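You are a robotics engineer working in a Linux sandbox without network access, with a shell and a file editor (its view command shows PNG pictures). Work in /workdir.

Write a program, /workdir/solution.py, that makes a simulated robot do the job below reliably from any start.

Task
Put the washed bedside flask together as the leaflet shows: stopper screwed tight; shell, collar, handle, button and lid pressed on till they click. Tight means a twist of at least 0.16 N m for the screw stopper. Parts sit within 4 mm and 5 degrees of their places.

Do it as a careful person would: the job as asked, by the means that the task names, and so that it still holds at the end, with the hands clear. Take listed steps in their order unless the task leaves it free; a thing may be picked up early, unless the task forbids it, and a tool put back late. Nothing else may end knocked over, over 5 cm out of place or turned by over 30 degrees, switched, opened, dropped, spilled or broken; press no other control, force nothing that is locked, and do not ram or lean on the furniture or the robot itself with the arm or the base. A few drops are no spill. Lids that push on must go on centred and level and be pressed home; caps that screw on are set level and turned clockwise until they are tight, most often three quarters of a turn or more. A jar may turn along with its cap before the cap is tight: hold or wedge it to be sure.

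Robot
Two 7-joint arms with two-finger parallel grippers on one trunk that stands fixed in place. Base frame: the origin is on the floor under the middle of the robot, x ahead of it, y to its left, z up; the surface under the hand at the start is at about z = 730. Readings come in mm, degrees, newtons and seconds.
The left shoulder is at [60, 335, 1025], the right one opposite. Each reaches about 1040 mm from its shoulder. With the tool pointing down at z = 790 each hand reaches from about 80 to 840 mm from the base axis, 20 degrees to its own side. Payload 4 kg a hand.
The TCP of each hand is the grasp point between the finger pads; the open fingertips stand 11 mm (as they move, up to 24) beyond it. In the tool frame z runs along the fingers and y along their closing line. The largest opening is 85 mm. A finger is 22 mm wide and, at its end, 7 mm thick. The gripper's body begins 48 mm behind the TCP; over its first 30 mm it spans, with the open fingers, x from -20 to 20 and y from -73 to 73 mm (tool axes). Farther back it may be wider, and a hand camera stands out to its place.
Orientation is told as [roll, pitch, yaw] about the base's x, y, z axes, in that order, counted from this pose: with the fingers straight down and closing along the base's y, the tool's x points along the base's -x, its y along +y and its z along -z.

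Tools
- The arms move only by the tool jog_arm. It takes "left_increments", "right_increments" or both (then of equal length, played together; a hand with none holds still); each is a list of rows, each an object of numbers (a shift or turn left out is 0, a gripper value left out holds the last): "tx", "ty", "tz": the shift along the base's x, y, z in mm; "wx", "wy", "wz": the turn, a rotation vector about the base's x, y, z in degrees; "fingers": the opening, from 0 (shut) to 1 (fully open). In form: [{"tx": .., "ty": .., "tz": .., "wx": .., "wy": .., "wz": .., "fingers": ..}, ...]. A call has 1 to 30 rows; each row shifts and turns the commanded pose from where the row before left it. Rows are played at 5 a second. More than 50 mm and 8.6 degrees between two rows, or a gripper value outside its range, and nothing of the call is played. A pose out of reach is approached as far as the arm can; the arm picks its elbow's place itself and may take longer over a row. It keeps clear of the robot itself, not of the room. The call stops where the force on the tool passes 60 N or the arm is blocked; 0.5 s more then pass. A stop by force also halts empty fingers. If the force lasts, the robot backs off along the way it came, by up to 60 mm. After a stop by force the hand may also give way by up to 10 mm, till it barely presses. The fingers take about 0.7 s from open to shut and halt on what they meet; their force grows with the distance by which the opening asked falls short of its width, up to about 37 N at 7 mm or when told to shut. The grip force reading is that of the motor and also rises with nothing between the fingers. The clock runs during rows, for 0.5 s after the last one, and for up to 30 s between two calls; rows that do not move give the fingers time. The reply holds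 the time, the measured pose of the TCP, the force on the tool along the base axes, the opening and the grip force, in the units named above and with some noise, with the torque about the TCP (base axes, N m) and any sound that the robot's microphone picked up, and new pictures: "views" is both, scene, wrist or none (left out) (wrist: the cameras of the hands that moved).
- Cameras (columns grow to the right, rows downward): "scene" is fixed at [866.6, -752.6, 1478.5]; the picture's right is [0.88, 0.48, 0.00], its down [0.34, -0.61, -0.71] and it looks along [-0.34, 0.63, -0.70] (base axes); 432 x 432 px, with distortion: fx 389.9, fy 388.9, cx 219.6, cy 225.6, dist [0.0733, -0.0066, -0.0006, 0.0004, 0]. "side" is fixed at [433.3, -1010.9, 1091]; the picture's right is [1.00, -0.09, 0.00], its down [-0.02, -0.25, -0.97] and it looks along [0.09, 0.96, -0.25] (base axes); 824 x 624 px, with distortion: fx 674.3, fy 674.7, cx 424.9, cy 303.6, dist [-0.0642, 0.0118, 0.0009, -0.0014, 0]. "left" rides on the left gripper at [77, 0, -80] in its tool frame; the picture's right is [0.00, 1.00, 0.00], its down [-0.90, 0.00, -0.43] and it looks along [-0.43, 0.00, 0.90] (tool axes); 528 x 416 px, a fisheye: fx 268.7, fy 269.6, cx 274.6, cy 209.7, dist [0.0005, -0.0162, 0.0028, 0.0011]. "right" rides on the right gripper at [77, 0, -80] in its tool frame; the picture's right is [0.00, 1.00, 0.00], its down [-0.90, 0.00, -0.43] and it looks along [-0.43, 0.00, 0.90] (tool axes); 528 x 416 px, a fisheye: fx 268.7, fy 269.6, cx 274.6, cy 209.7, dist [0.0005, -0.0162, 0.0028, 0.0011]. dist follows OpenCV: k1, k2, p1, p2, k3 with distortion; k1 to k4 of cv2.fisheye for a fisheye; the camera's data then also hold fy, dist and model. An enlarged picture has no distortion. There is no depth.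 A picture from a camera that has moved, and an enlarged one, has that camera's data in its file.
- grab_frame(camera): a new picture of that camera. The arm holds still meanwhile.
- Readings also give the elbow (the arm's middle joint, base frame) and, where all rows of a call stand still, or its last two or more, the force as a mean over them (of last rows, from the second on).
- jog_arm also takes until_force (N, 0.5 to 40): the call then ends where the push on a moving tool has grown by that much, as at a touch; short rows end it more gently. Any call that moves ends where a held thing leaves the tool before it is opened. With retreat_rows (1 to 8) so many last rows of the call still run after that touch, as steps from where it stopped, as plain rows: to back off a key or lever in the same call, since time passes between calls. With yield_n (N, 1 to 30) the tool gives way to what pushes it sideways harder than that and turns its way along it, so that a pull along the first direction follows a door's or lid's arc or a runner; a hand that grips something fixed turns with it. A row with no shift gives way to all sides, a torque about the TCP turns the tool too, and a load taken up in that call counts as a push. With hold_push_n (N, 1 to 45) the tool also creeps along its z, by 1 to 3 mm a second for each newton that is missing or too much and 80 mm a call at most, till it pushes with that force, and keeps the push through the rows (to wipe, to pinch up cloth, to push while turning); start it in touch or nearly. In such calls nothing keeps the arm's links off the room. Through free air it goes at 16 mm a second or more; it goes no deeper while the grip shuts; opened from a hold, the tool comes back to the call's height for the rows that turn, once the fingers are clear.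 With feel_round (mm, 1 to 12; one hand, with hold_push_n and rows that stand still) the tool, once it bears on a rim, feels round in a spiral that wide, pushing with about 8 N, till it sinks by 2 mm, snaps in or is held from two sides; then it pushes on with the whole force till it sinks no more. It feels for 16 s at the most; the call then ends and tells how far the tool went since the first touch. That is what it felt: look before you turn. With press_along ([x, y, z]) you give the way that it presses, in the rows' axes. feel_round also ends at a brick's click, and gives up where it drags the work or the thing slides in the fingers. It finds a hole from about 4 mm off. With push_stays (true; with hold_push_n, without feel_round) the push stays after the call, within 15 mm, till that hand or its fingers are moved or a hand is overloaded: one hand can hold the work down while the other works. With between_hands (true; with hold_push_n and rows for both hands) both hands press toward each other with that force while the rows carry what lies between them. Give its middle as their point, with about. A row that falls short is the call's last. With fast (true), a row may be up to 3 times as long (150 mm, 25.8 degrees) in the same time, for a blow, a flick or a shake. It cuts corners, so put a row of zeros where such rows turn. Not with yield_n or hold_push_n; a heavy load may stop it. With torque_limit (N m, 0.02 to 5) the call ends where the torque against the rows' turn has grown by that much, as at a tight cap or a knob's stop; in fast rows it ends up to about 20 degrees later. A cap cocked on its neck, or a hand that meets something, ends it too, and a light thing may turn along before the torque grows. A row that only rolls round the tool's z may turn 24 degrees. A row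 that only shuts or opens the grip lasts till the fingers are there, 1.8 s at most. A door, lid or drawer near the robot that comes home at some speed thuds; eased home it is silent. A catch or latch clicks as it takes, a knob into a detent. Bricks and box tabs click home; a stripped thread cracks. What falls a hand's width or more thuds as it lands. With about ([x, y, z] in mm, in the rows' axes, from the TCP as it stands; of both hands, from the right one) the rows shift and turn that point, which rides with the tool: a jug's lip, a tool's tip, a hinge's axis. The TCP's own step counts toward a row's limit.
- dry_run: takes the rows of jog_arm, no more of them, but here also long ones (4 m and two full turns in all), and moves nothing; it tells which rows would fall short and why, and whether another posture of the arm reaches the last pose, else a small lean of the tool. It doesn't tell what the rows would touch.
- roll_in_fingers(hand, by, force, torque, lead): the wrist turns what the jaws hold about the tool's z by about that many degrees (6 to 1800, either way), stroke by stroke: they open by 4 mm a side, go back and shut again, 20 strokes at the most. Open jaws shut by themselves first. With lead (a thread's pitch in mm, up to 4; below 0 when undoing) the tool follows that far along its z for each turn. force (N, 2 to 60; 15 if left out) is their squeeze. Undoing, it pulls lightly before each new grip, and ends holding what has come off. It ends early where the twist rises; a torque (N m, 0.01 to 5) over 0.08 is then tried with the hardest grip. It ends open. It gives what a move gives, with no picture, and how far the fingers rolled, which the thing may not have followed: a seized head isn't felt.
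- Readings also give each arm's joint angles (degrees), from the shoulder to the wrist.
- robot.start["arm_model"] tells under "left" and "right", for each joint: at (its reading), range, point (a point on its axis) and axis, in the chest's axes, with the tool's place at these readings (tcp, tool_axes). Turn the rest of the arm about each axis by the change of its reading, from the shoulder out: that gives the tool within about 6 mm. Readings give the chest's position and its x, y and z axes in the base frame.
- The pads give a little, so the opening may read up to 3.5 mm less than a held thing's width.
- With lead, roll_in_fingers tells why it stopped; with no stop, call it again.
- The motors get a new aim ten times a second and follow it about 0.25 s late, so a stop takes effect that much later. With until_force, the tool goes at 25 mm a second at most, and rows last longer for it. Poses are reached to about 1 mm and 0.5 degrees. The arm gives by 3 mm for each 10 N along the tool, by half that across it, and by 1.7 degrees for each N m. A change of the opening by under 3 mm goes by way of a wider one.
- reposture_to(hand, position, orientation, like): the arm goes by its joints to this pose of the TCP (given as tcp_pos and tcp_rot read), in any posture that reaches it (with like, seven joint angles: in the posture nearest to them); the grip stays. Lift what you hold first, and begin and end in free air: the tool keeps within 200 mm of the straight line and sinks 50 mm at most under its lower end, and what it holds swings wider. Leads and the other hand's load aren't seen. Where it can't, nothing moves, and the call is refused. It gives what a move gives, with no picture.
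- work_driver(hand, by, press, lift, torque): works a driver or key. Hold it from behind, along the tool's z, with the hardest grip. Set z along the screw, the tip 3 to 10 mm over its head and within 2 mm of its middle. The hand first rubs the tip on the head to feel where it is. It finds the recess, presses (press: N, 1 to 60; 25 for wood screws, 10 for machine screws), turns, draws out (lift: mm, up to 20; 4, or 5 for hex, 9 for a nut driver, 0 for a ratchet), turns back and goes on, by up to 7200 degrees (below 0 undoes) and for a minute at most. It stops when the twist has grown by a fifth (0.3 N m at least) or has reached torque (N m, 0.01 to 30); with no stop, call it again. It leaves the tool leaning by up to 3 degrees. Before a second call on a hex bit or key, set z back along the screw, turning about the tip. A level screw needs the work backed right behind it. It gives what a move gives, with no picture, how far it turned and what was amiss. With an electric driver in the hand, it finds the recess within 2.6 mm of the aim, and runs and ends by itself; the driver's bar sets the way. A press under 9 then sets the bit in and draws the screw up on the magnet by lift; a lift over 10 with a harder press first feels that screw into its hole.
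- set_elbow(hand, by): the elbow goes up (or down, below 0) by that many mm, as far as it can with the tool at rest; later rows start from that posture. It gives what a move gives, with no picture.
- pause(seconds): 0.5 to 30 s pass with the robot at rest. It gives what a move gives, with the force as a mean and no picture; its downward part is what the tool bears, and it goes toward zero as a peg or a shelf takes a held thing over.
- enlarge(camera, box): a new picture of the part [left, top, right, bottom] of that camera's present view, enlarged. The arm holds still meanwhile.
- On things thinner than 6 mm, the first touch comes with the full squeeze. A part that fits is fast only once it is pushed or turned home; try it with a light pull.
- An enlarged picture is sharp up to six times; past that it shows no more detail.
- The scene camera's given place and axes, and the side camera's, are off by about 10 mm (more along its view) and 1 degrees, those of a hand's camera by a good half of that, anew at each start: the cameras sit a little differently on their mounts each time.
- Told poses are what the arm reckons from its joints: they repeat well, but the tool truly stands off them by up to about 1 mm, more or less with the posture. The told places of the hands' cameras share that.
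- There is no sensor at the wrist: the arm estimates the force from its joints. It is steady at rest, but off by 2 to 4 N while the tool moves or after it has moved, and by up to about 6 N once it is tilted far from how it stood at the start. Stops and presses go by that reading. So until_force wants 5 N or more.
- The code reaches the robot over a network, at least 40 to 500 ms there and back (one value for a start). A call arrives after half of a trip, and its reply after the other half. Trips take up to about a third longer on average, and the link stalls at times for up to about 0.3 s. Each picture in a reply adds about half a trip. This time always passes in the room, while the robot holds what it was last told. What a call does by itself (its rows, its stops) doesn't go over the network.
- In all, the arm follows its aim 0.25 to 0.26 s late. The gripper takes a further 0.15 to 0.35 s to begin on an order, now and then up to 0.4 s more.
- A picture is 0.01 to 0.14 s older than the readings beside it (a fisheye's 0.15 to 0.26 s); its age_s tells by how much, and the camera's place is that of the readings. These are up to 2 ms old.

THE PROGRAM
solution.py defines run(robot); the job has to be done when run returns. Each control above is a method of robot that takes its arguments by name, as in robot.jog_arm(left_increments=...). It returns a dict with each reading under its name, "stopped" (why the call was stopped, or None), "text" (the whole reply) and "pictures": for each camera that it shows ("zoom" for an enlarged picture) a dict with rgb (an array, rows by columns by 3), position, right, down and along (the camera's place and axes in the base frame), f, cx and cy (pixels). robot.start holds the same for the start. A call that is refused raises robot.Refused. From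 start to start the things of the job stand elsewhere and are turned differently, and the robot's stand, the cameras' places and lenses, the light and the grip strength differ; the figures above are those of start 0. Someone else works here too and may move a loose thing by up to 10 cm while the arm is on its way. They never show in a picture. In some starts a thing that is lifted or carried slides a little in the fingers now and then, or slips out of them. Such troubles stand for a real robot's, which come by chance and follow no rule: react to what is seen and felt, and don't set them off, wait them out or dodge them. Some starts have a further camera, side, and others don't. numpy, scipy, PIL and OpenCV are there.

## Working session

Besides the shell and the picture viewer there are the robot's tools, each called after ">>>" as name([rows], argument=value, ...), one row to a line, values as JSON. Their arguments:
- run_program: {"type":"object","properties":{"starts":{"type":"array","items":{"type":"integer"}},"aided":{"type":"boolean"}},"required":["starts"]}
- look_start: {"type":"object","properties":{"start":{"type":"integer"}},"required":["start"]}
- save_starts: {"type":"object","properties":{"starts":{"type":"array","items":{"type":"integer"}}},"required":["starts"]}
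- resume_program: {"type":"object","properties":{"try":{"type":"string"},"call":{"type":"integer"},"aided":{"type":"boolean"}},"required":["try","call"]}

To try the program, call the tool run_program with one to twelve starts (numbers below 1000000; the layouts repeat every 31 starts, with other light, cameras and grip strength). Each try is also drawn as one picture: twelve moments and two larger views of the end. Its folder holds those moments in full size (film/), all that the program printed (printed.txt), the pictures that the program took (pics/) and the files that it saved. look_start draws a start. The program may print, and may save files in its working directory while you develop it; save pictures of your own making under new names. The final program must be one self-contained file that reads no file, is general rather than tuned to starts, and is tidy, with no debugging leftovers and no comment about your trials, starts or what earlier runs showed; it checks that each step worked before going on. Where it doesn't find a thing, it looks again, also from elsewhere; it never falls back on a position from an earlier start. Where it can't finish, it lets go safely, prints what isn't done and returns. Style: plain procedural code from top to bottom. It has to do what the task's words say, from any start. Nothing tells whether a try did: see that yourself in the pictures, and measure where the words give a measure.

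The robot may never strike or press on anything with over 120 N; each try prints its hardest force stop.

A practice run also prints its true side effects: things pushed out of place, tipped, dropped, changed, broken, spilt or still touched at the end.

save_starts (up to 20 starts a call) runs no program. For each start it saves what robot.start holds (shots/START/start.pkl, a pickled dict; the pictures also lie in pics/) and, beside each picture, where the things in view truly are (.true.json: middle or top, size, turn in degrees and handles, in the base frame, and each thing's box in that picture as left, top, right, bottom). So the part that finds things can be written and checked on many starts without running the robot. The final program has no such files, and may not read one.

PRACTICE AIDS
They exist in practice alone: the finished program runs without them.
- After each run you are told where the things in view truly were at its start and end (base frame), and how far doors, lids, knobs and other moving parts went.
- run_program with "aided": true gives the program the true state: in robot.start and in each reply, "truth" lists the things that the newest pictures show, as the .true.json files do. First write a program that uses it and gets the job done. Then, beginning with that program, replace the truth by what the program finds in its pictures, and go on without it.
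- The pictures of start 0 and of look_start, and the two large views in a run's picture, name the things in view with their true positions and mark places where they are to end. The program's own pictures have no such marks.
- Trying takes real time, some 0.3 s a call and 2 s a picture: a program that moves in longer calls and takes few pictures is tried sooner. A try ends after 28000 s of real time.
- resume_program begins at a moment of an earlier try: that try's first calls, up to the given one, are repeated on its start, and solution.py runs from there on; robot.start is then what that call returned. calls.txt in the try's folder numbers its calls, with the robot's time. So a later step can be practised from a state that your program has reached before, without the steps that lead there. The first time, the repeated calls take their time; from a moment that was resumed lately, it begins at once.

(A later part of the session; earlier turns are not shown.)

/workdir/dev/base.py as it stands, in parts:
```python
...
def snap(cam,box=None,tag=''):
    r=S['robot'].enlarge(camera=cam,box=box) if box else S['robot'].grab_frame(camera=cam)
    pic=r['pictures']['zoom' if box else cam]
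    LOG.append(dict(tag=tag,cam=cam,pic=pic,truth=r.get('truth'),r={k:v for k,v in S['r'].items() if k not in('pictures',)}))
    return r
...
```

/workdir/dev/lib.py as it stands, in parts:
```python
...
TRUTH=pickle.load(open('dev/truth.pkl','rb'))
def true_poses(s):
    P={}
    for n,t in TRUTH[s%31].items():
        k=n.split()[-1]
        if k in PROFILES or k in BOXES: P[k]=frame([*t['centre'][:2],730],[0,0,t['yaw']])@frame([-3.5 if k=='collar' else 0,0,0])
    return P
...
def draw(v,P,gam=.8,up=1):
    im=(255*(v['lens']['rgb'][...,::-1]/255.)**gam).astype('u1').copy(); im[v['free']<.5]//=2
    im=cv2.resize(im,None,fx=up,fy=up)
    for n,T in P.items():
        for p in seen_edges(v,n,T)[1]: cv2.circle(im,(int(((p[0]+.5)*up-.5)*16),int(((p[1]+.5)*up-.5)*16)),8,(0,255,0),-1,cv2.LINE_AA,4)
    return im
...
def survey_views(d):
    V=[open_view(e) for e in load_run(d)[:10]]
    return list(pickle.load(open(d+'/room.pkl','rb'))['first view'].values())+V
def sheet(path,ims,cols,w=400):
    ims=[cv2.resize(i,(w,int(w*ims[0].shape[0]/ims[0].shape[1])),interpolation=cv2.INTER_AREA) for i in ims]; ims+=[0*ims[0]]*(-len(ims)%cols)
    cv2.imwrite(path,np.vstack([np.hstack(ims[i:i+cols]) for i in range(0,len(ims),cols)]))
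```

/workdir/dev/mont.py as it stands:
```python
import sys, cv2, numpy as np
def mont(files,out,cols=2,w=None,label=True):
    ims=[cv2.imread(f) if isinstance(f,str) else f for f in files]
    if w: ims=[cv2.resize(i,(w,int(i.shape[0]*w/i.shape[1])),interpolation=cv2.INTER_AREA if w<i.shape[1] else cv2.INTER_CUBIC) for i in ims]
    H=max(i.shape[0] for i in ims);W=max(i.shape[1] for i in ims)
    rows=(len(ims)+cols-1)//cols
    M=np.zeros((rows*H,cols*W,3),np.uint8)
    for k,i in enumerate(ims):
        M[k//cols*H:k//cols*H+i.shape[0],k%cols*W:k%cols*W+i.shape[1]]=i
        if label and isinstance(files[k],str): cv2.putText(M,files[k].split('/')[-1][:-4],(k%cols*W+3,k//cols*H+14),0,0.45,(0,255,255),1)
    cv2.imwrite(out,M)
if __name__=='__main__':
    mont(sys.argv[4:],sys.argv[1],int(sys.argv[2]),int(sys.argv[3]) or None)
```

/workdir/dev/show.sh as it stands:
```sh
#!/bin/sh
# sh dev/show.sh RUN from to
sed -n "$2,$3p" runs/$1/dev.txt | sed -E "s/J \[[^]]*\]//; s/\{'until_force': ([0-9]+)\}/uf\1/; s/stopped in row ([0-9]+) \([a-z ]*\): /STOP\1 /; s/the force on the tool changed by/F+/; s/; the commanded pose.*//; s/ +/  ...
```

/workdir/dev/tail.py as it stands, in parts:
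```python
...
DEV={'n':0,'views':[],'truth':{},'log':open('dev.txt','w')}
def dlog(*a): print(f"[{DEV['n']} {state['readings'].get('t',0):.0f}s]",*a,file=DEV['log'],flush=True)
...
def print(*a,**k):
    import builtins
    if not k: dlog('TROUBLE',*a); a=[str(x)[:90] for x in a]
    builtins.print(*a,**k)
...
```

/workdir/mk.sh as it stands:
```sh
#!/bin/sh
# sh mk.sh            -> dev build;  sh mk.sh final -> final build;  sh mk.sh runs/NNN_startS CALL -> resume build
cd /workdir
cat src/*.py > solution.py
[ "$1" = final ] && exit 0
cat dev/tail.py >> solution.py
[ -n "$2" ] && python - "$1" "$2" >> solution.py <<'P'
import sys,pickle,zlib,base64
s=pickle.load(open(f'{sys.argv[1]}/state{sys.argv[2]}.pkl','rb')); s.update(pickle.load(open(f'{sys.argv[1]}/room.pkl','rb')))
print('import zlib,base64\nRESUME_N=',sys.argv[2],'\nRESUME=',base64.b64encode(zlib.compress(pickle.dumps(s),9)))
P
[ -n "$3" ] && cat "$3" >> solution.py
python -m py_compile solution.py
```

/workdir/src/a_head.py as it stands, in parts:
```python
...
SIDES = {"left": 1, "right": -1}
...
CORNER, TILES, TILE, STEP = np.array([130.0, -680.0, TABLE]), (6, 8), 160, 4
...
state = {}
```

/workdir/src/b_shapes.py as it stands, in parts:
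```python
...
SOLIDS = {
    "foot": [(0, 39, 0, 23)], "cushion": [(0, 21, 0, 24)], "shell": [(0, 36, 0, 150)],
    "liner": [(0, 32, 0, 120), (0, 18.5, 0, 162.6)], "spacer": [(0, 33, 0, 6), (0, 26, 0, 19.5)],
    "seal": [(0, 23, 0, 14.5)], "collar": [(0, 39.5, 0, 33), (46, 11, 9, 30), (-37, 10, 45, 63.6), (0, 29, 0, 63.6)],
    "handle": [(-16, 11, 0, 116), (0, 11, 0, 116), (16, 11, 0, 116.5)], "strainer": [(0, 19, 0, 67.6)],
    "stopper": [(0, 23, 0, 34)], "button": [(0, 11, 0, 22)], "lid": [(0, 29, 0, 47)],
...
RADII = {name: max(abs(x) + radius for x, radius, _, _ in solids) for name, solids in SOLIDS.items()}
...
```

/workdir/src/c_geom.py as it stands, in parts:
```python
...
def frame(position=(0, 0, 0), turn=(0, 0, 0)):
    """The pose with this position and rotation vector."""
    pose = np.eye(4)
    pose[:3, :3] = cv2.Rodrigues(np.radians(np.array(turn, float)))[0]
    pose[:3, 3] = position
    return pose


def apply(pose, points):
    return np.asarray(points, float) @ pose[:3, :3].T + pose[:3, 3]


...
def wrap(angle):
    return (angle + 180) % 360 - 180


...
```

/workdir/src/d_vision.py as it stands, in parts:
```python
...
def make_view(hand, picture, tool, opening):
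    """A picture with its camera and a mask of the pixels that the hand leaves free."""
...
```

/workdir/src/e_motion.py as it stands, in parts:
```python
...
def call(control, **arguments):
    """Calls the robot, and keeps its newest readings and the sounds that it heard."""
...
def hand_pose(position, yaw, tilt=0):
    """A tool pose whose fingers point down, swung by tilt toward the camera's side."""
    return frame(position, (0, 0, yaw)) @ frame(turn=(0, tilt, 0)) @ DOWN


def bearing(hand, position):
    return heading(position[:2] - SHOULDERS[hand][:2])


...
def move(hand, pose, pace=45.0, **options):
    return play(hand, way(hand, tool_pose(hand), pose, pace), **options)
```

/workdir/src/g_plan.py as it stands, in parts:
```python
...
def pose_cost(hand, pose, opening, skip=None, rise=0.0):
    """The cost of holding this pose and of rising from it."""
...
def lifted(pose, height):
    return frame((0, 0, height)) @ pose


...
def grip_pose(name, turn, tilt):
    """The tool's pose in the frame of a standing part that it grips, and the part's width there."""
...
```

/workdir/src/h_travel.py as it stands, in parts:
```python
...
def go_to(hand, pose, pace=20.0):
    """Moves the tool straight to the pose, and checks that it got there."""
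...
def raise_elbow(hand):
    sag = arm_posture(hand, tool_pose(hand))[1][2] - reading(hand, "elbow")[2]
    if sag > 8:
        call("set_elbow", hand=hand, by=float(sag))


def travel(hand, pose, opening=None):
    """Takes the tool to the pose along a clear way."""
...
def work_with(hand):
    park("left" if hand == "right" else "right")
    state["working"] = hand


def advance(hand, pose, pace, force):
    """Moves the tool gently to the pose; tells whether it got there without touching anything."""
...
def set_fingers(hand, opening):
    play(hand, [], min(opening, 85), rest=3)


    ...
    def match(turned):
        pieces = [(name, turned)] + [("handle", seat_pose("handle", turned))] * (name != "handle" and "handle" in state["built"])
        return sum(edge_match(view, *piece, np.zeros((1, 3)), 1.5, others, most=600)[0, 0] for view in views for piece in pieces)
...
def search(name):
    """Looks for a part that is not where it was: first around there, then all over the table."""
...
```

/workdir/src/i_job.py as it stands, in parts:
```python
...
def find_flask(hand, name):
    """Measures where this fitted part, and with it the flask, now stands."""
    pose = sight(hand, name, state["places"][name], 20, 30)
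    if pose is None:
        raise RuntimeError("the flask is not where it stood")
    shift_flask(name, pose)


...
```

```bash
cd /workdir
ls runs/023_start6/*.pkl | tr '\n' ' '; sed -n 208,214p runs/023_start6/calls.txt | cut -c1-100
cat > dev/f3.py <<'E'

def steady_plan(hand):
    place=state["places"]["shell"]; best=(np.inf,None)
    for turn in range(0,360,10):
        for tilt in (70,80):
            pose=frame(place[:3,3])@hand_pose((0,0,105),turn,tilt)
            c=max(pose_cost(hand,pose@frame((0,0,-b)),85,"shell") for b in (2,35,70))+abs(wrap(turn-90*SIDES[hand]))/200
            if c<best[0]: best=(c,pose,turn,tilt)
    return best
def T(*names):
    return [(n,DEV['truth'][n]['yaw'],DEV['truth'][n].get('tilt'),DEV['truth'][n]['centre']) for n in names if n in DEV['truth']]
def twist(n=3):
    v=[]
    for _ in range(n):
        r=state['robot'].pause(seconds=0.5); v.append([r[h+'_ft_torque'][2] for h in SIDES]+list(r['left_contact_force'])+list(r['right_contact_force']))
    return np.mean(v,0).round(2).tolist()
def assemble():
    turner,holder="right","left"
    work_with(turner)
    st=state["places"]["stopper"]
    sp=lambda spin: frame(st[:3,3])@grip_pose("stopper",bearing(turner,st[:3,3])+180+spin,0)[0]
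    travel(turner,lifted(sp(90),42),62); find_flask(turner,"collar"); st=state["places"]["stopper"]
    c,pose,turn,tilt=steady_plan(holder); dlog('STEADY',c,turn,tilt)
    travel(holder,pose@frame((0,0,-70)),85); advance(holder,pose,5,10); set_fingers(holder,0)
    dlog('X',twist(),T('shell','collar','stopper'))
    for k,ang in enumerate((180,180,130)):
        move(turner,sp(90),10); raise_elbow(turner); go_to(turner,sp(90)); set_fingers(turner,0)
        dlog('X',twist())
        call('jog_arm',right_increments=[{'wz':-10.0,'tz':-0.11}]*(ang//10),torque_limit=0.2)
        dlog('X',twist(),T('shell','collar','stopper'))
        st[2,3]-=ang/90
        if k<2: set_fingers(turner,58)
    for k in range(22):
        call('jog_arm',right_increments=[{'wz':-4.0}])
        dlog('X',494+4*k,twist(),T('shell','collar','stopper'))
        if state['popped']: break
    set_fingers(turner,58); dlog('X',twist(),T('shell','collar','stopper'))
    set_fingers(holder,85); dlog('X',twist(),T('shell','collar','stopper'))
E
```

```text
runs/023_start6/room.pkl runs/023_start6/state108.pkl runs/023_start6/state126.pkl runs/023_start6/state143.pkl runs/023_start6/state156.pkl runs/023_start6/state177.pkl runs/023_start6/state194.pkl runs/023_start6/state212.pkl runs/023_start6/state239.pkl runs/023_start6/state264.pkl runs/023_start6/state27.pkl runs/023_start6/state281.pkl runs/023_start6/state307.pkl runs/023_start6/state340.pkl runs/023_start6/state39.pkl runs/023_start6/state56.pkl runs/023_start6/state73.pkl runs/023_start6/state91.pkl runs/023_start6/views.pkl 208 395.0 s jog_arm
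209 397.0 s jog_arm
210 398.8 s jog_arm
211 400.5 s jog_arm
212 400.7 s enlarge
213 405.4 s jog_arm
214 405.6 s enlarge
```

```bash
cd /workdir && sh mk.sh runs/023_start6 212 dev/f3.py && ls -la solution.py
```

```text
-rw-r--r-- 1 agent agent 3474103 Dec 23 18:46 solution.py
```

>>> resume_program(try="023_start6", call=211, aided=true)

```text
start 6: the program ran to its end; ended at 551 s after 101 calls; force stops 0; side effects: none; picture: runs/024_start6/film.png
truly, at the start (base frame, mm): flask foot middle [639.0, -81.0, 741.0], turned -144.0 degrees; rubber cushion middle [419.0, -66.0, 742.0], turned -106.0 degrees; glass liner middle [789.0, -29.0, 811.0], turned -29.0 degrees; cork spacer middle [549.0, -12.0, 740.0], turned 41.0 degrees; neck seal middle [675.0, 60.0, 737.0], turned 10.0 degrees; tea strainer middle [573.0, 75.0, 764.0], turned 154.0 degrees; steel shell middle [462.0, 92.0, 805.0], turned 31.0 degrees; spout collar middle [757.0, -192.0, 762.0], turned -42.0 degrees; flask handle middle [944.0, -166.0, 788.0], turned -58.0 degrees; screw stopper middle [566.0, -167.0, 747.0], turned -82.0 degrees; pour button middle [636.0, -188.0, 741.0], turned -143.0 degrees; steel lid middle [662.0, -326.0, 753.0], turned 80.0 degrees; leaflet middle [813.0, 202.0, 863.0], turned -53.0 degrees
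truly, at the end (base frame, mm): flask foot middle [500.0, -103.0, 741.0], turned -144.0 degrees; rubber cushion middle [501.0, -103.0, 754.0], turned -122.0 degrees; glass liner middle [500.0, -104.0, 847.0], turned -60.0 degrees; cork spacer middle [500.0, -103.0, 897.0], turned 41.0 degrees; neck seal middle [500.0, -103.0, 925.0], turned -5.0 degrees; tea strainer middle [500.0, -103.0, 923.0], turned 137.0 degrees; steel shell middle [500.0, -103.0, 817.0], turned 16.0 degrees; spout collar middle [501.0, -99.0, 915.0], turned 73.0 degrees; flask handle middle [518.0, -42.0, 866.0], turned 73.0 degrees; screw stopper middle [500.0, -103.0, 956.0], turned 111.0 degrees; pour button middle [636.0, -188.0, 741.0], turned -143.0 degrees; steel lid middle [662.0, -326.0, 753.0], turned 80.0 degrees; leaflet middle [813.0, 202.0, 863.0], turned -53.0 degrees
truly, parts that move: room light switch rocker turns from -7 (shut) to 7 (open) degrees: 7 at the start, 7 to 7 on the way, 7 at the end; door lever turns from 0 (shut) to 40 (open) degrees: -0 at the start, -0 to -0 on the way, -0 at the end; door turns from 0 (shut) to 100 (open) degrees: 0 at the start, 0 to 0 on the way, 0 at the end
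```

```bash
cd /workdir && grep -E "STEADY|\] X|heard|torque_limit" runs/024_start6/dev.txt | sed -E "s/J \[[^]]*\]//; s/'//g; s/\.0\b//g; s/ +/ /g" | cut -c1-230
```

```text
[214 406s] STEADY 5.454428202696659 200 70
[218 420s] X [-0.3, -0.04, -1.3, 0.23, -1.83, -0.63, 1.5, 0.33] [(shell, 16, 0, [500, -103, 817]), (collar, 75, 0, [501, -99, 914]), (stopper, -67, 0, [500, -103, 961])]
[221 428s] X [-0.34, 0.01, -1.63, 0.3, -1.93, -1.4, 2.4, -0.17]
[222 436s] jog r 18 {torque_limit: 0.2} [499.6, -103.1, 981.4] [0.1, -0.1, 117.6] F [-0.6, -0.2, 1.6] Tz 0.06 op 45.6 27 
[222 436s] X [-0.17, 0.02, -0.9, -1.4, -0.63, -1.3, 0.87, 0.47] [(shell, 16, 0, [500, -103, 817]), (collar, 75, 0, [501, -100, 914]), (stopper, 112, 0, [500, -103, 959])]
[226 450s] X [-0.22, -0.08, -0.47, -0.7, -0.57, -1.6, 1.33, -0.67]
[227 458s] jog r 18 {torque_limit: 0.2} [499.6, -102.8, 979.6] [0.1, 0, 118] F [-0.5, 1.7, 0.7] Tz 0.02 op 45.6 26.7 
[227 458s] X [-0.31, 0.03, -1.13, -0.9, -0.57, -0.4, 2.17, 1] [(shell, 16, 0, [500, -103, 817]), (collar, 75, 0, [501, -100, 914]), (stopper, -68, 0, [500, -103, 957])]
[231 471s] X [-0.24, -0.05, 0.5, -0.93, -0.87, -1.57, 0.5, -1.27]
[232 478s] jog r 13 {torque_limit: 0.2} [500, -103.6, 977.8] [0.1, 0.1, 167.5] F [-0.8, -0.3, 2] Tz -0.11 op 45.6 26.2 
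[232 478s] X [-0.19, -0.18, 0.1, -0.7, -0.03, -1.43, 0.27, 1.47] [(shell, 16, 0, [500, -103, 817]), (collar, 75, 0, [501, -100, 914]), (stopper, 163, 0, [500, -103, 956])]
[233 483s] X 494 [-0.25, -0.09, -0.03, -0.17, 0.37, -1.3, 0.87, 0.4] [(shell, 16, 0, [500, -103, 817]), (collar, 75, 0, [501, -99, 914]), (stopper, 159, 0, [500, -103, 956])]
[234 487s] X 498 [-0.33, -0.14, -0.87, 0.33, 0.17, 0.37, 1.07, 0.3] [(shell, 16, 0, [500, -103, 817]), (collar, 75, 0, [501, -100, 914]), (stopper, 155, 0, [500, -103, 956])]
[235 492s] X 502 [-0.34, -0.12, -0.57, 0.07, -0.5, -0.8, -0.53, 0.93] [(shell, 16, 0, [500, -103, 817]), (collar, 75, 0, [501, -100, 914]), (stopper, 151, 0, [500, -103, 956])]
[236 496s] X 506 [-0.3, -0, 0, -0.1, -0.8, -0.8, -0.23, -1.17] [(shell, 16, 0, [500, -103, 817]), (collar, 75, 0, [501, -100, 914]), (stopper, 147, 0, [500, -103, 956])]
[237 500s] X 510 [-0.26, -0.08, 0.3, -0.3, -0.7, -0.07, 1.3, 0.97] [(shell, 16, 0, [500, -103, 817]), (collar, 75, 0, [501, -100, 914]), (stopper, 143, 0, [500, -103, 956])]
[238 505s] X 514 [-0.28, 0.03, 0.13, -0.27, -0.57, 0.07, 1.3, 1.7] [(shell, 16, 0, [500, -103, 817]), (collar, 75, 0, [501, -100, 914]), (stopper, 139, 0, [500, -103, 956])]
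[239 509s] X 518 [-0.33, 0.03, 0.17, 0.07, -0.57, -1.13, 1.63, 0.9] [(shell, 16, 0, [500, -103, 817]), (collar, 75, 0, [501, -100, 914]), (stopper, 135, 0, [500, -103, 956])]
[240 514s] X 522 [-0.37, 0.09, -0.27, 0, -0.83, 0.53, 0.33, -0.97] [(shell, 16, 0, [500, -103, 817]), (collar, 75, 0, [501, -100, 914]), (stopper, 131, 0, [500, -103, 956])]
[241 518s] X 526 [-0.38, 0.17, -0.27, 0.1, -0.7, -2.07, -0.87, 0.63] [(shell, 16, 0, [500, -103, 817]), (collar, 75, 0, [501, -100, 914]), (stopper, 127, 0, [500, -103, 956])]
[242 522s] X 530 [-0.37, 0.25, -0.63, -0.23, -1, -0.9, 0.13, 1.97] [(shell, 16, 0, [500, -103, 817]), (collar, 75, 0, [501, -100, 914]), (stopper, 123, 0, [500, -103, 956])]
[243 527s] X 534 [-0.33, 0.14, -1.37, -1, -1.57, -2.13, -0.2, 0.67] [(shell, 16, 0, [500, -103, 817]), (collar, 75, 0, [501, -100, 914]), (stopper, 119, 0, [500, -103, 955])]
[244 531s] X 538 [-0.4, 0.13, -1.03, -0.5, -2.07, -1.6, 0.97, 1.37] [(shell, 16, 0, [500, -103, 817]), (collar, 75, 0, [501, -100, 914]), (stopper, 115, 0, [500, -103, 955])]
[245 536s] jog r 1 [499.8, -103.2, 978.2] [-0.2, 0.3, 115.6] F [-0.9, 0.2, 1.8] Tz -0.06 op 45.6 26.4 heard: pop
[245 536s] X 542 [-0.26, -0.07, -1.6, 0, -0.4, -1.27, -0.03, 1.53] [(shell, 16, 0, [500, -103, 817]), (collar, 73, 0, [501, -99, 915]), (stopper, 111, 0, [500, -103, 956])]
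[246 542s] X [-0.28, -0.07, -2.07, -0.03, 0.2, -1.4, 1.47, 0.4] [(shell, 16, 0, [500, -103, 817]), (collar, 73, 0, [501, -99, 915]), (stopper, 111, 0, [500, -103, 956])]
[247 548s] X [-0.26, -0.01, -1.37, -0, -0.13, -1, 1.23, 0.53] [(shell, 16, 0, [500, -103, 817]), (collar, 73, 0, [501, -99, 915]), (stopper, 111, 0, [500, -103, 956])]
```

```bash
cd /workdir
python - <<'E'
import re
for s in (0,4,5,6,7):
    L=open(f'/workdir/runs/023_start{s}/dev.txt').read().split('\n'); out=[]; cur=None; last=None
    for i,l in enumerate(L):
        m=re.search(r'GRIP (\w+)',l)
        if m:
            p=[x for x in L[i-3:i] if ' op ' in x]
            if p: o=re.search(r'op (\S+) (\S+)',p[-1]); out.append(f"{m[1][:4]} {o[1]}/{o[2]}")
    print(s,*out,sep=' | ')
# contact heights
for s in (0,4,5,6,7):
    L=open(f'/workdir/runs/023_start{s}/dev.txt').read().split('\n'); out=[]
    for i,l in enumerate(L):
        m=re.search(r'GRIP (\w+) (\S+) d \[(.*?)\] (\S+) (ADOPTED)? ?err \[(.*?)\]',l)
        if m and 'SIGHT' in L[i+1]:
            e=re.search(r'ok (\S+).*err \[(.*?)\]',L[i+1])
            if not e: continue
            import numpy as np
            a=np.array(m[6].split(),float); b=np.array(e[2].split(),float)
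            rot=[x for x in L[i-3:i] if ' op ' in x][-1]; r=np.array(re.findall(r'\[([^\]]*)\]',rot)[2].split(','),float)
            c,sn=np.cos(np.radians(r[2])),np.sin(np.radians(r[2])); d=(b-a)[:2]
            out.append(f"{m[1][:4]} t{r[1]:.0f} {-(d[0]*c+d[1]*sn):.1f},{-d[0]*sn+d[1]*c:.1f} z{a[2]}{'A' if m[5] else ''}")
    print(s,*out,sep=' | ')
E
```

```text
0 | foot 65.5/36.4 | cush 42.1/20.8 | shel 70.7/37.0 | line 25.2/0.0 | line 37.2/36.7 | spac 51.2/21.8 | seal 44.7/7.2 | coll 58.0/36.8 | hand 17.9/36.8 | hand 17.9/36.7 | hand 17.9/36.5 | stra 37.2/35.6 | stop 45.2/36.3 | butt 0.0/28.5
4 | foot 65.1/35.0 | cush 42.1/20.5 | shel 71.3/35.4 | line 38.1/35.5 | spac 51.3/20.9 | seal 44.8/10.0 | coll 57.5/35.5 | hand 18.1/35.3 | hand 18.1/35.8 | hand 18.1/35.8 | hand 18.1/36.1 | hand 18.1/35.6 | hand 18.1/35.9 | hand 18.1/35.6 | stra 37.3/36.1 | stop 45.1/34.6 | butt 21.9/36.2 | lid 57.2/35.4
5 | foot 64.7/41.6 | cush 42.0/26.1 | shel 71.2/41.9 | line 38.0/41.6 | spac 51.6/33.1 | seal 44.9/13.2 | coll 57.6/41.3 | hand 17.9/41.6 | stra 36.4/42.0 | stop 45.6/41.2 | butt 21.6/42.6 | lid 57.6/41.6
6 | foot 65.6/26.7 | cush 41.5/15.6 | shel 70.7/27.0 | line 38.1/27.1 | spac 52.0/26.3 | seal 44.9/8.0 | coll 58.1/26.7 | hand 46.2/26.9 | hand 18.0/26.6 | stra 37.7/26.9 | stop 45.6/26.8 | butt 22.1/26.7 | lid 58.1/26.6
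7 | cush 41.2/14.7 | shel 71.6/32.4 | line 37.6/31.6 | spac 52.1/19.1 | seal 45.1/7.4 | coll 58.0/31.9 | hand 18.1/31.5 | stra 36.3/31.5 | stra 36.3/31.6 | stop 45.6/31.9 | butt 22.1/31.4 | lid 58.0/31.5
0 | cush t20 -0.0,0.3 z-0.1 | shel t-0 0.4,-0.8 z0.1 | line t0 -0.4,0.1 z0.2 | spac t0 0.3,-0.4 z-0.7 | seal t-0 0.5,-0.7 z-0.6 | coll t-0 0.3,0.5 z-0.2 | hand t50 2.0,-0.1 z7.8A | hand t50 2.4,0.5 z7.8 | hand t50 1.4,0.5 z7.1 | stra t0 0.4,-0.2 z1.4A | stop t0 -0.8,0.4 z-0.3
4 | cush t20 -0.2,-0.4 z0.8A | shel t-0 1.0,-0.1 z0.4 | line t0 0.4,0.3 z-0.9 | spac t-0 -0.3,-0.1 z1.4A | seal t0 -0.6,0.3 z2.0A | coll t40 2.2,-0.1 z-0.1 | hand t-0 6.2,1.2 z-14.0A | hand t-3 8.0,0.4 z-15.9A | hand t-3 9.5,0.3 z-17.2A | hand t-0 1.0,0.1 z-0.4 | stra t10 -0.7,0.5 z1.7A | stop t50 1.1,-0.6 z2.3 | butt t0 0.5,-0.3 z-0.1 | lid t-10 0.0,-0.1 z1.2A
5 | cush t20 -0.7,0.9 z-0.2 | shel t-0 0.8,-0.2 z0.0 | line t40 0.3,-2.3 z-0.3 | spac t10 0.7,-0.2 z0.3 | seal t0 0.6,-0.4 z-0.5 | coll t20 1.0,0.2 z-0.0 | hand t-0 -0.5,-0.6 z-0.6 | stra t10 -0.7,0.4 z-0.0 | stop t0 -0.8,0.5 z-0.7 | butt t10 -1.5,1.0 z3.1A | lid t20 -0.4,-0.0 z-0.1
6 | cush t-0 0.6,-0.0 z0.1 | shel t-0 1.3,0.1 z-0.1 | line t30 0.1,-0.0 z-0.1 | spac t-0 0.8,0.6 z-0.6 | seal t-0 0.2,0.6 z-0.6 | coll t10 1.0,0.3 z-0.2 | hand t0 1.2,0.5 z0.1 | stra t10 0.8,-0.4 z-0.6 | stop t-10 0.8,0.2 z0.4 | butt t0 0.8,-0.9 z0.5 | lid t0 0.8,-0.2 z-0.4
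7 | cush t0 0.1,-0.8 z0.1 | shel t0 0.8,-0.6 z0.0 | line t-0 0.6,0.5 z-0.4 | spac t0 0.9,0.5 z-0.6 | seal t0 0.2,0.3 z1.0A | coll t-0 0.6,0.6 z-0.7 | hand t0 3.8,-0.2 z-1.8A | stra t0 0.6,-0.3 z-0.3 | stra t0 -0.2,-0.1 z1.1A | stop t-0 0.1,0.6 z1.5A | butt t0 0.4,-0.9 z-0.6 | lid t0 0.3,-0.8 z-0.0
```

```bash
cd /workdir && cat >> dev/lib.py <<'E'
def load_state(d,n):
    state.update(pickle.load(open(f'runs/{d}/state{n}.pkl','rb'))); state.update(pickle.load(open(f'runs/{d}/room.pkl','rb')))
    R={}
    for l in open(f'runs/{d}/dev.txt'):
        m=re.match(r'\[(\d+) \d+s\] +\w\w\w (l|r) \d+ (\{.*?\})? \[(.*?)\] \[(.*?)\].* op (\S+)',l)
        if m and int(m[1])<=n:
            h={'l':'left','r':'right'}[m[2]]; R[h+'_tcp_pos']=eval(m[4]); R[h+'_tcp_rot']=eval(m[5]); R[h+'_opening']=float(m[6])
    state['readings']=R; state['aim']={}
def room_picture(s=None):
    H=(state['room']<=0).sum(2)*STEP; im=cv2.applyColorMap((H.clip(0,300)*.85).astype('u1'),cv2.COLORMAP_JET); im[H==0]=255; im[H>390]=160
    im=cv2.resize(im,None,fx=2,fy=2,interpolation=cv2.INTER_NEAREST); px=lambda p:tuple(int(v) for v in ((np.array(p[:2])-CORNER[:2])/2)[::-1])
    for n,p in state['places'].items(): cv2.circle(im,px(p[:3,3]),int(RADII[n]/2),(0,150,0),1); cv2.putText(im,n[:3],px(p[:3,3]),0,.35,(0,0,0))
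    if s is not None:
        for n,t in TRUTH[s%31].items():
            if n.split()[-1] not in SOLIDS: cv2.polylines(im,[np.int32([px(apply(frame(t['centre'],(0,0,t['yaw'])),[a*t['size'][0]/2,b*t['size'][1]/2,0])) for a,b in((1,1),(1,-1),(-1,-1),(-1,1))])],True,(255,0,255))
            else: cv2.circle(im,px(t['centre']),2,(0,0,255),-1)
    return im
E
cat > dev/r3.py <<'E'
exec(open('/workdir/dev/lib.py').read())
ims=[]
for s in range(8):
    d=f'023_start{s}'; n=min(int(f.split('state')[-1][:-4]) for f in glob.glob(f'runs/{d}/state*.pkl'))
    load_state(d,n); ims.append(room_picture(s))
sheet('v/rooms.png',ims,3,560)
E
export OPENBLAS_NUM_THREADS=1; python dev/r3.py; sh dev/show.sh 023_start3 28 52 | grep -v FITS
```

```text
[27 52s] MOUNT [(array([ 0.6, 2.6, -2.8]), array([-0.1, 0. , 0.3])), (array([ 3.7, 4.7, -2. ]), array([-0.5, -0.3, 0. ]))]
[27 52s] FOUND cushion [289.5 60.1] 0.0
[27 52s] FOUND seal [295.4 289.2] 0.0
[27 52s] FOUND spacer [307.3 170.5] 0.0
[27 52s] FOUND stopper [ 337.8 -148.4] 0.0
[27 52s] FOUND foot [387.9 52.8] 0.0
[27 52s] FOUND strainer [285.4 -30.5] 0.0
[27 52s] FOUND handle [ 396.1 -239.7] -104.0
[27 52s] FOUND button [487.6 199.1] 0.0
[27 52s] FOUND shell [525.1 102.9] 0.0
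[27 52s] FOUND collar [463.6 -88. ] 70.0
[27 52s] FOUND liner [516.7 298.4] 0.0
[27 52s] FOUND lid [ 258.8 -123.1] 0.0
[27 52s] ===== foot
[27 52s] PLAN foot 0.0 right tilt 0.0 goal [394.8 32.3 730. ] 0.0
[27 52s] ===== cushion
[27 52s] PLAN cushion 0.0 right tilt 0.0 goal [387.9 52.8 742. ] -15.0
[27 52s] TROUBLE cushion: there is no clear way
[27 52s] ===== cushionTraceback (most recent call last):
  File "/workdir/dev/r3.py", line 5, in <module>
    load_state(d,n); ims.append(room_picture(s))
                                ~~~~~~~~~~~~^^^
  File "<string>", line 63, in room_picture
KeyError: 'yaw'
```

View /workdir/v/rooms.png

```text
The path /workdir/v/rooms.png does not exist. Please provide a valid path.
```

```bash
cd /workdir && sed -i "s/(0,0,t\['yaw'\])),\[a\*/(0,0,t.get('yaw',0))),[a*/" dev/lib.py && export OPENBLAS_NUM_THREADS=1 && python dev/r3.py && ls -la v/rooms.png
```

```text
Traceback (most recent call last):
  File "/workdir/dev/r3.py", line 5, in <module>
    load_state(d,n); ims.append(room_picture(s))
                                ~~~~~~~~~~~~^^^
  File "<string>", line 63, in room_picture
KeyError: 'size'
```

```bash
cd /workdir && sed -i "s/            if n.split()\[-1\] not in SOLIDS: cv2.polylines/            if 'size' not in t: continue\n            if n.split()[-1] not in SOLIDS: cv2.polylines/" dev/lib.py && export OPENBLAS_NUM_THREADS=1 && python dev/r3.py && ls -la v/rooms.png
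```

```text
-rw-r--r-- 1 agent agent 243827 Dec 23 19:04 v/rooms.png
```

View /workdir/v/rooms.png

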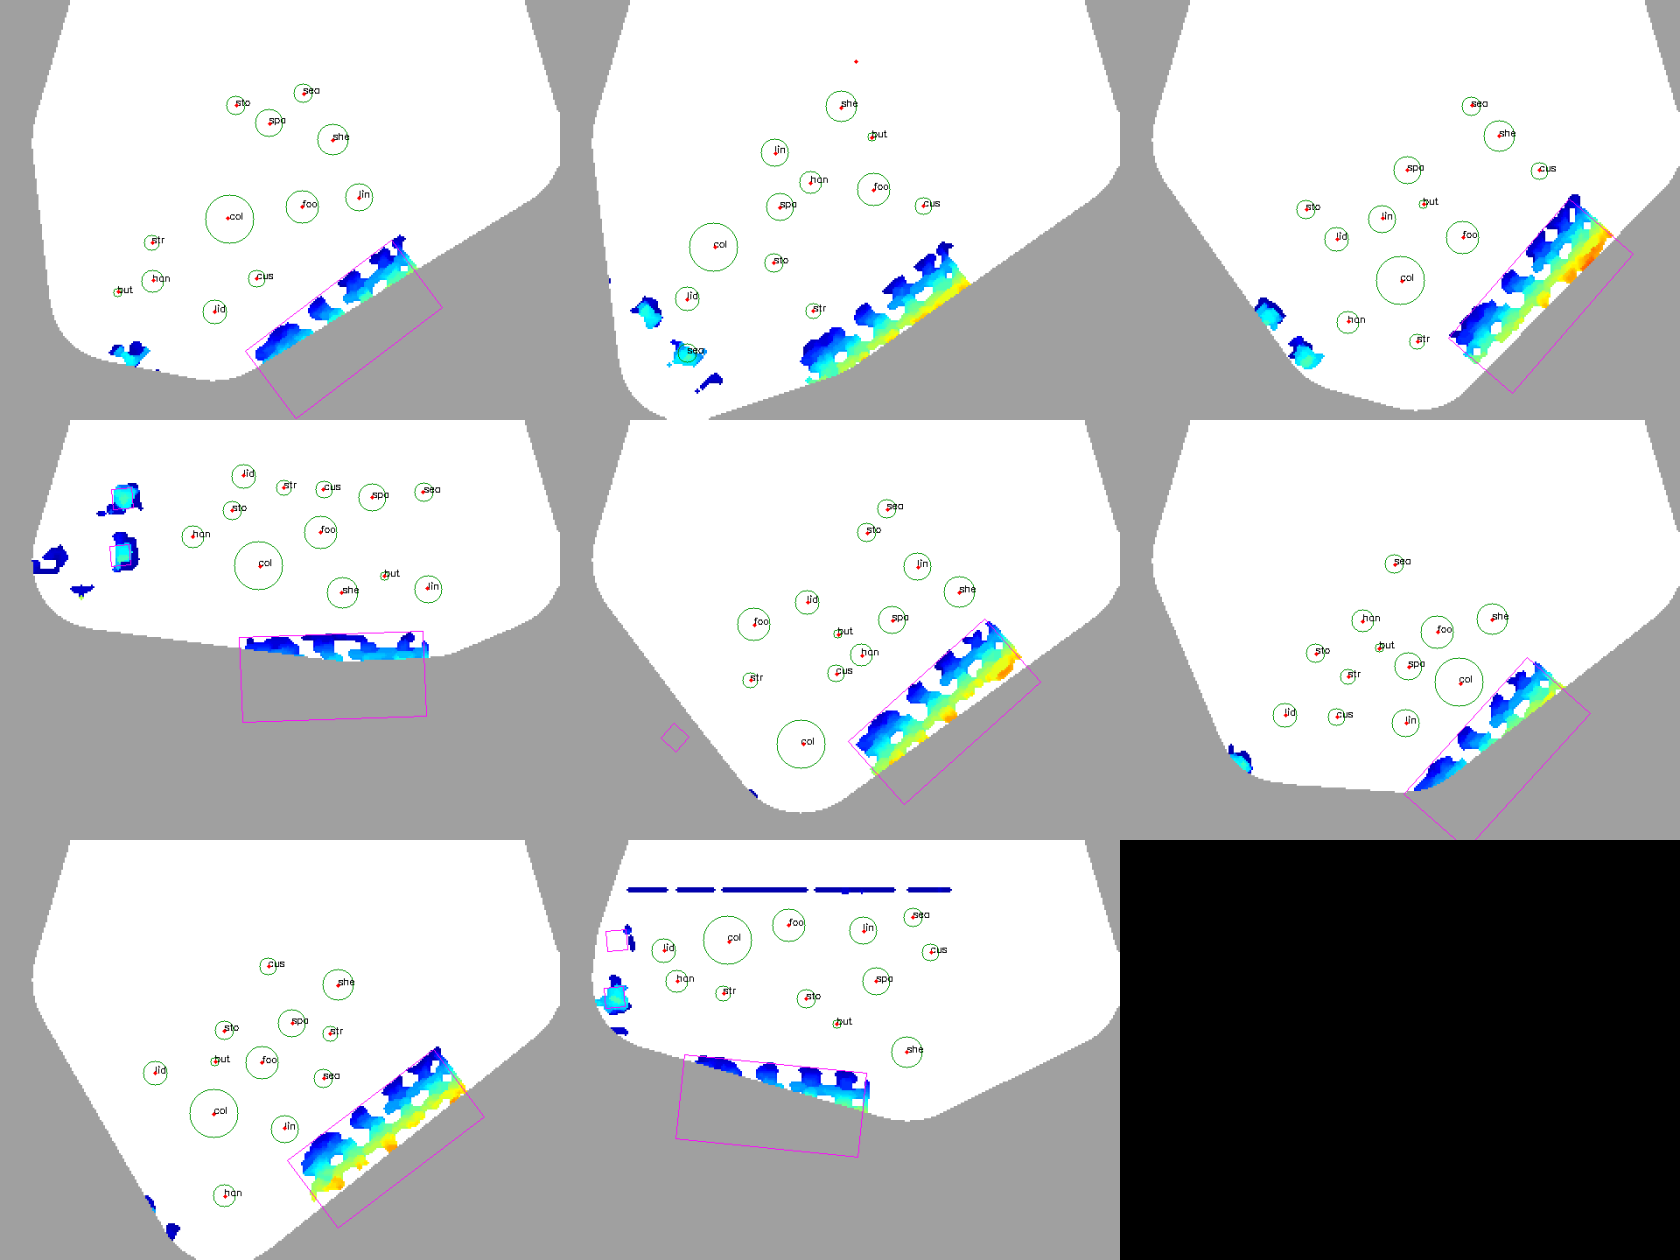

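```bash
cd /workdir && grep FITS runs/023_start1/dev.txt | sed 's/, 730.0//g; s/\.0//g' | cut -c1-130 | tail -12; cat > dev/r4.py <<'E'
exec(open('/workdir/dev/lib.py').read())
def surveys():
    for s in range(8):
        d=f'023_start{s}'; n=min(int(f.split('state')[-1][:-4]) for f in glob.glob(f'runs/{d}/state*.pkl'))
        V=survey_views('runs/'+d); load_state(d,n)
        yield s,[make_view(v['hand'],v['lens'],v['tool'],v['opening']) for v in V]
for s,V in surveys():
    if s==1: sheet('v/s1.png',[draw(v,{'seal':true_poses(1)['seal']}) for v in V],4,420); break
E
export OPENBLAS_NUM_THREADS=1; python dev/r4.py; python -c "
import pickle; d=pickle.load(open('/workdir/dev/cal12.pkl','rb')); print(type(d), [type(x) for x in d], list(d[0]) if isinstance(d,tuple) else list(d))"
```

```text
[27 42s] FITS cushion [([600, 151], 0.61), ([563, 34], 0.36), ([600, -174], 0.33)]
[27 42s] FITS liner [([479, -188], 0.34), ([694, 521], 0.21), ([939, -401], 0.2)]
[27 42s] FITS spacer [([604, -176], 0.57), ([563, 44], 0.33), ([938, -70], 0.22)]
[27 42s] FITS seal [([602, -177], 0.43), ([602, 155], 0.32), ([564, 40], 0.31)]
[27 42s] FITS handle [([548, -107], 0.49), ([548, -107], 0.49), ([546, -106], 0.32)]
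[27 42s] FITS stopper [([730, -192], 0.57), ([563, 37], 0.3), ([598, -168], 0.25)]
[27 42s] FITS button [([443, 33], 0.67), ([600, 152], 0.33), ([681, -286], 0.32)]
[27 42s] FITS lid [([813, -389], 0.38), ([554, 35], 0.26), ([602, -173], 0.22)]
[27 42s] FITS foot [([563, 37], 0.62), ([598, -174], 0.2)]
[27 42s] FITS shell [([374, -38], 0.43), ([628, 544], 0.21)]
[27 42s] FITS collar [([694, -329], 0.36), ([564, 37], 0.17)]
[27 42s] FITS strainer [([840, -101], 0.47), ([472, 459], 06)]
<class 'tuple'> [<class 'dict'>, <class 'dict'>] ['left', 'right']
```

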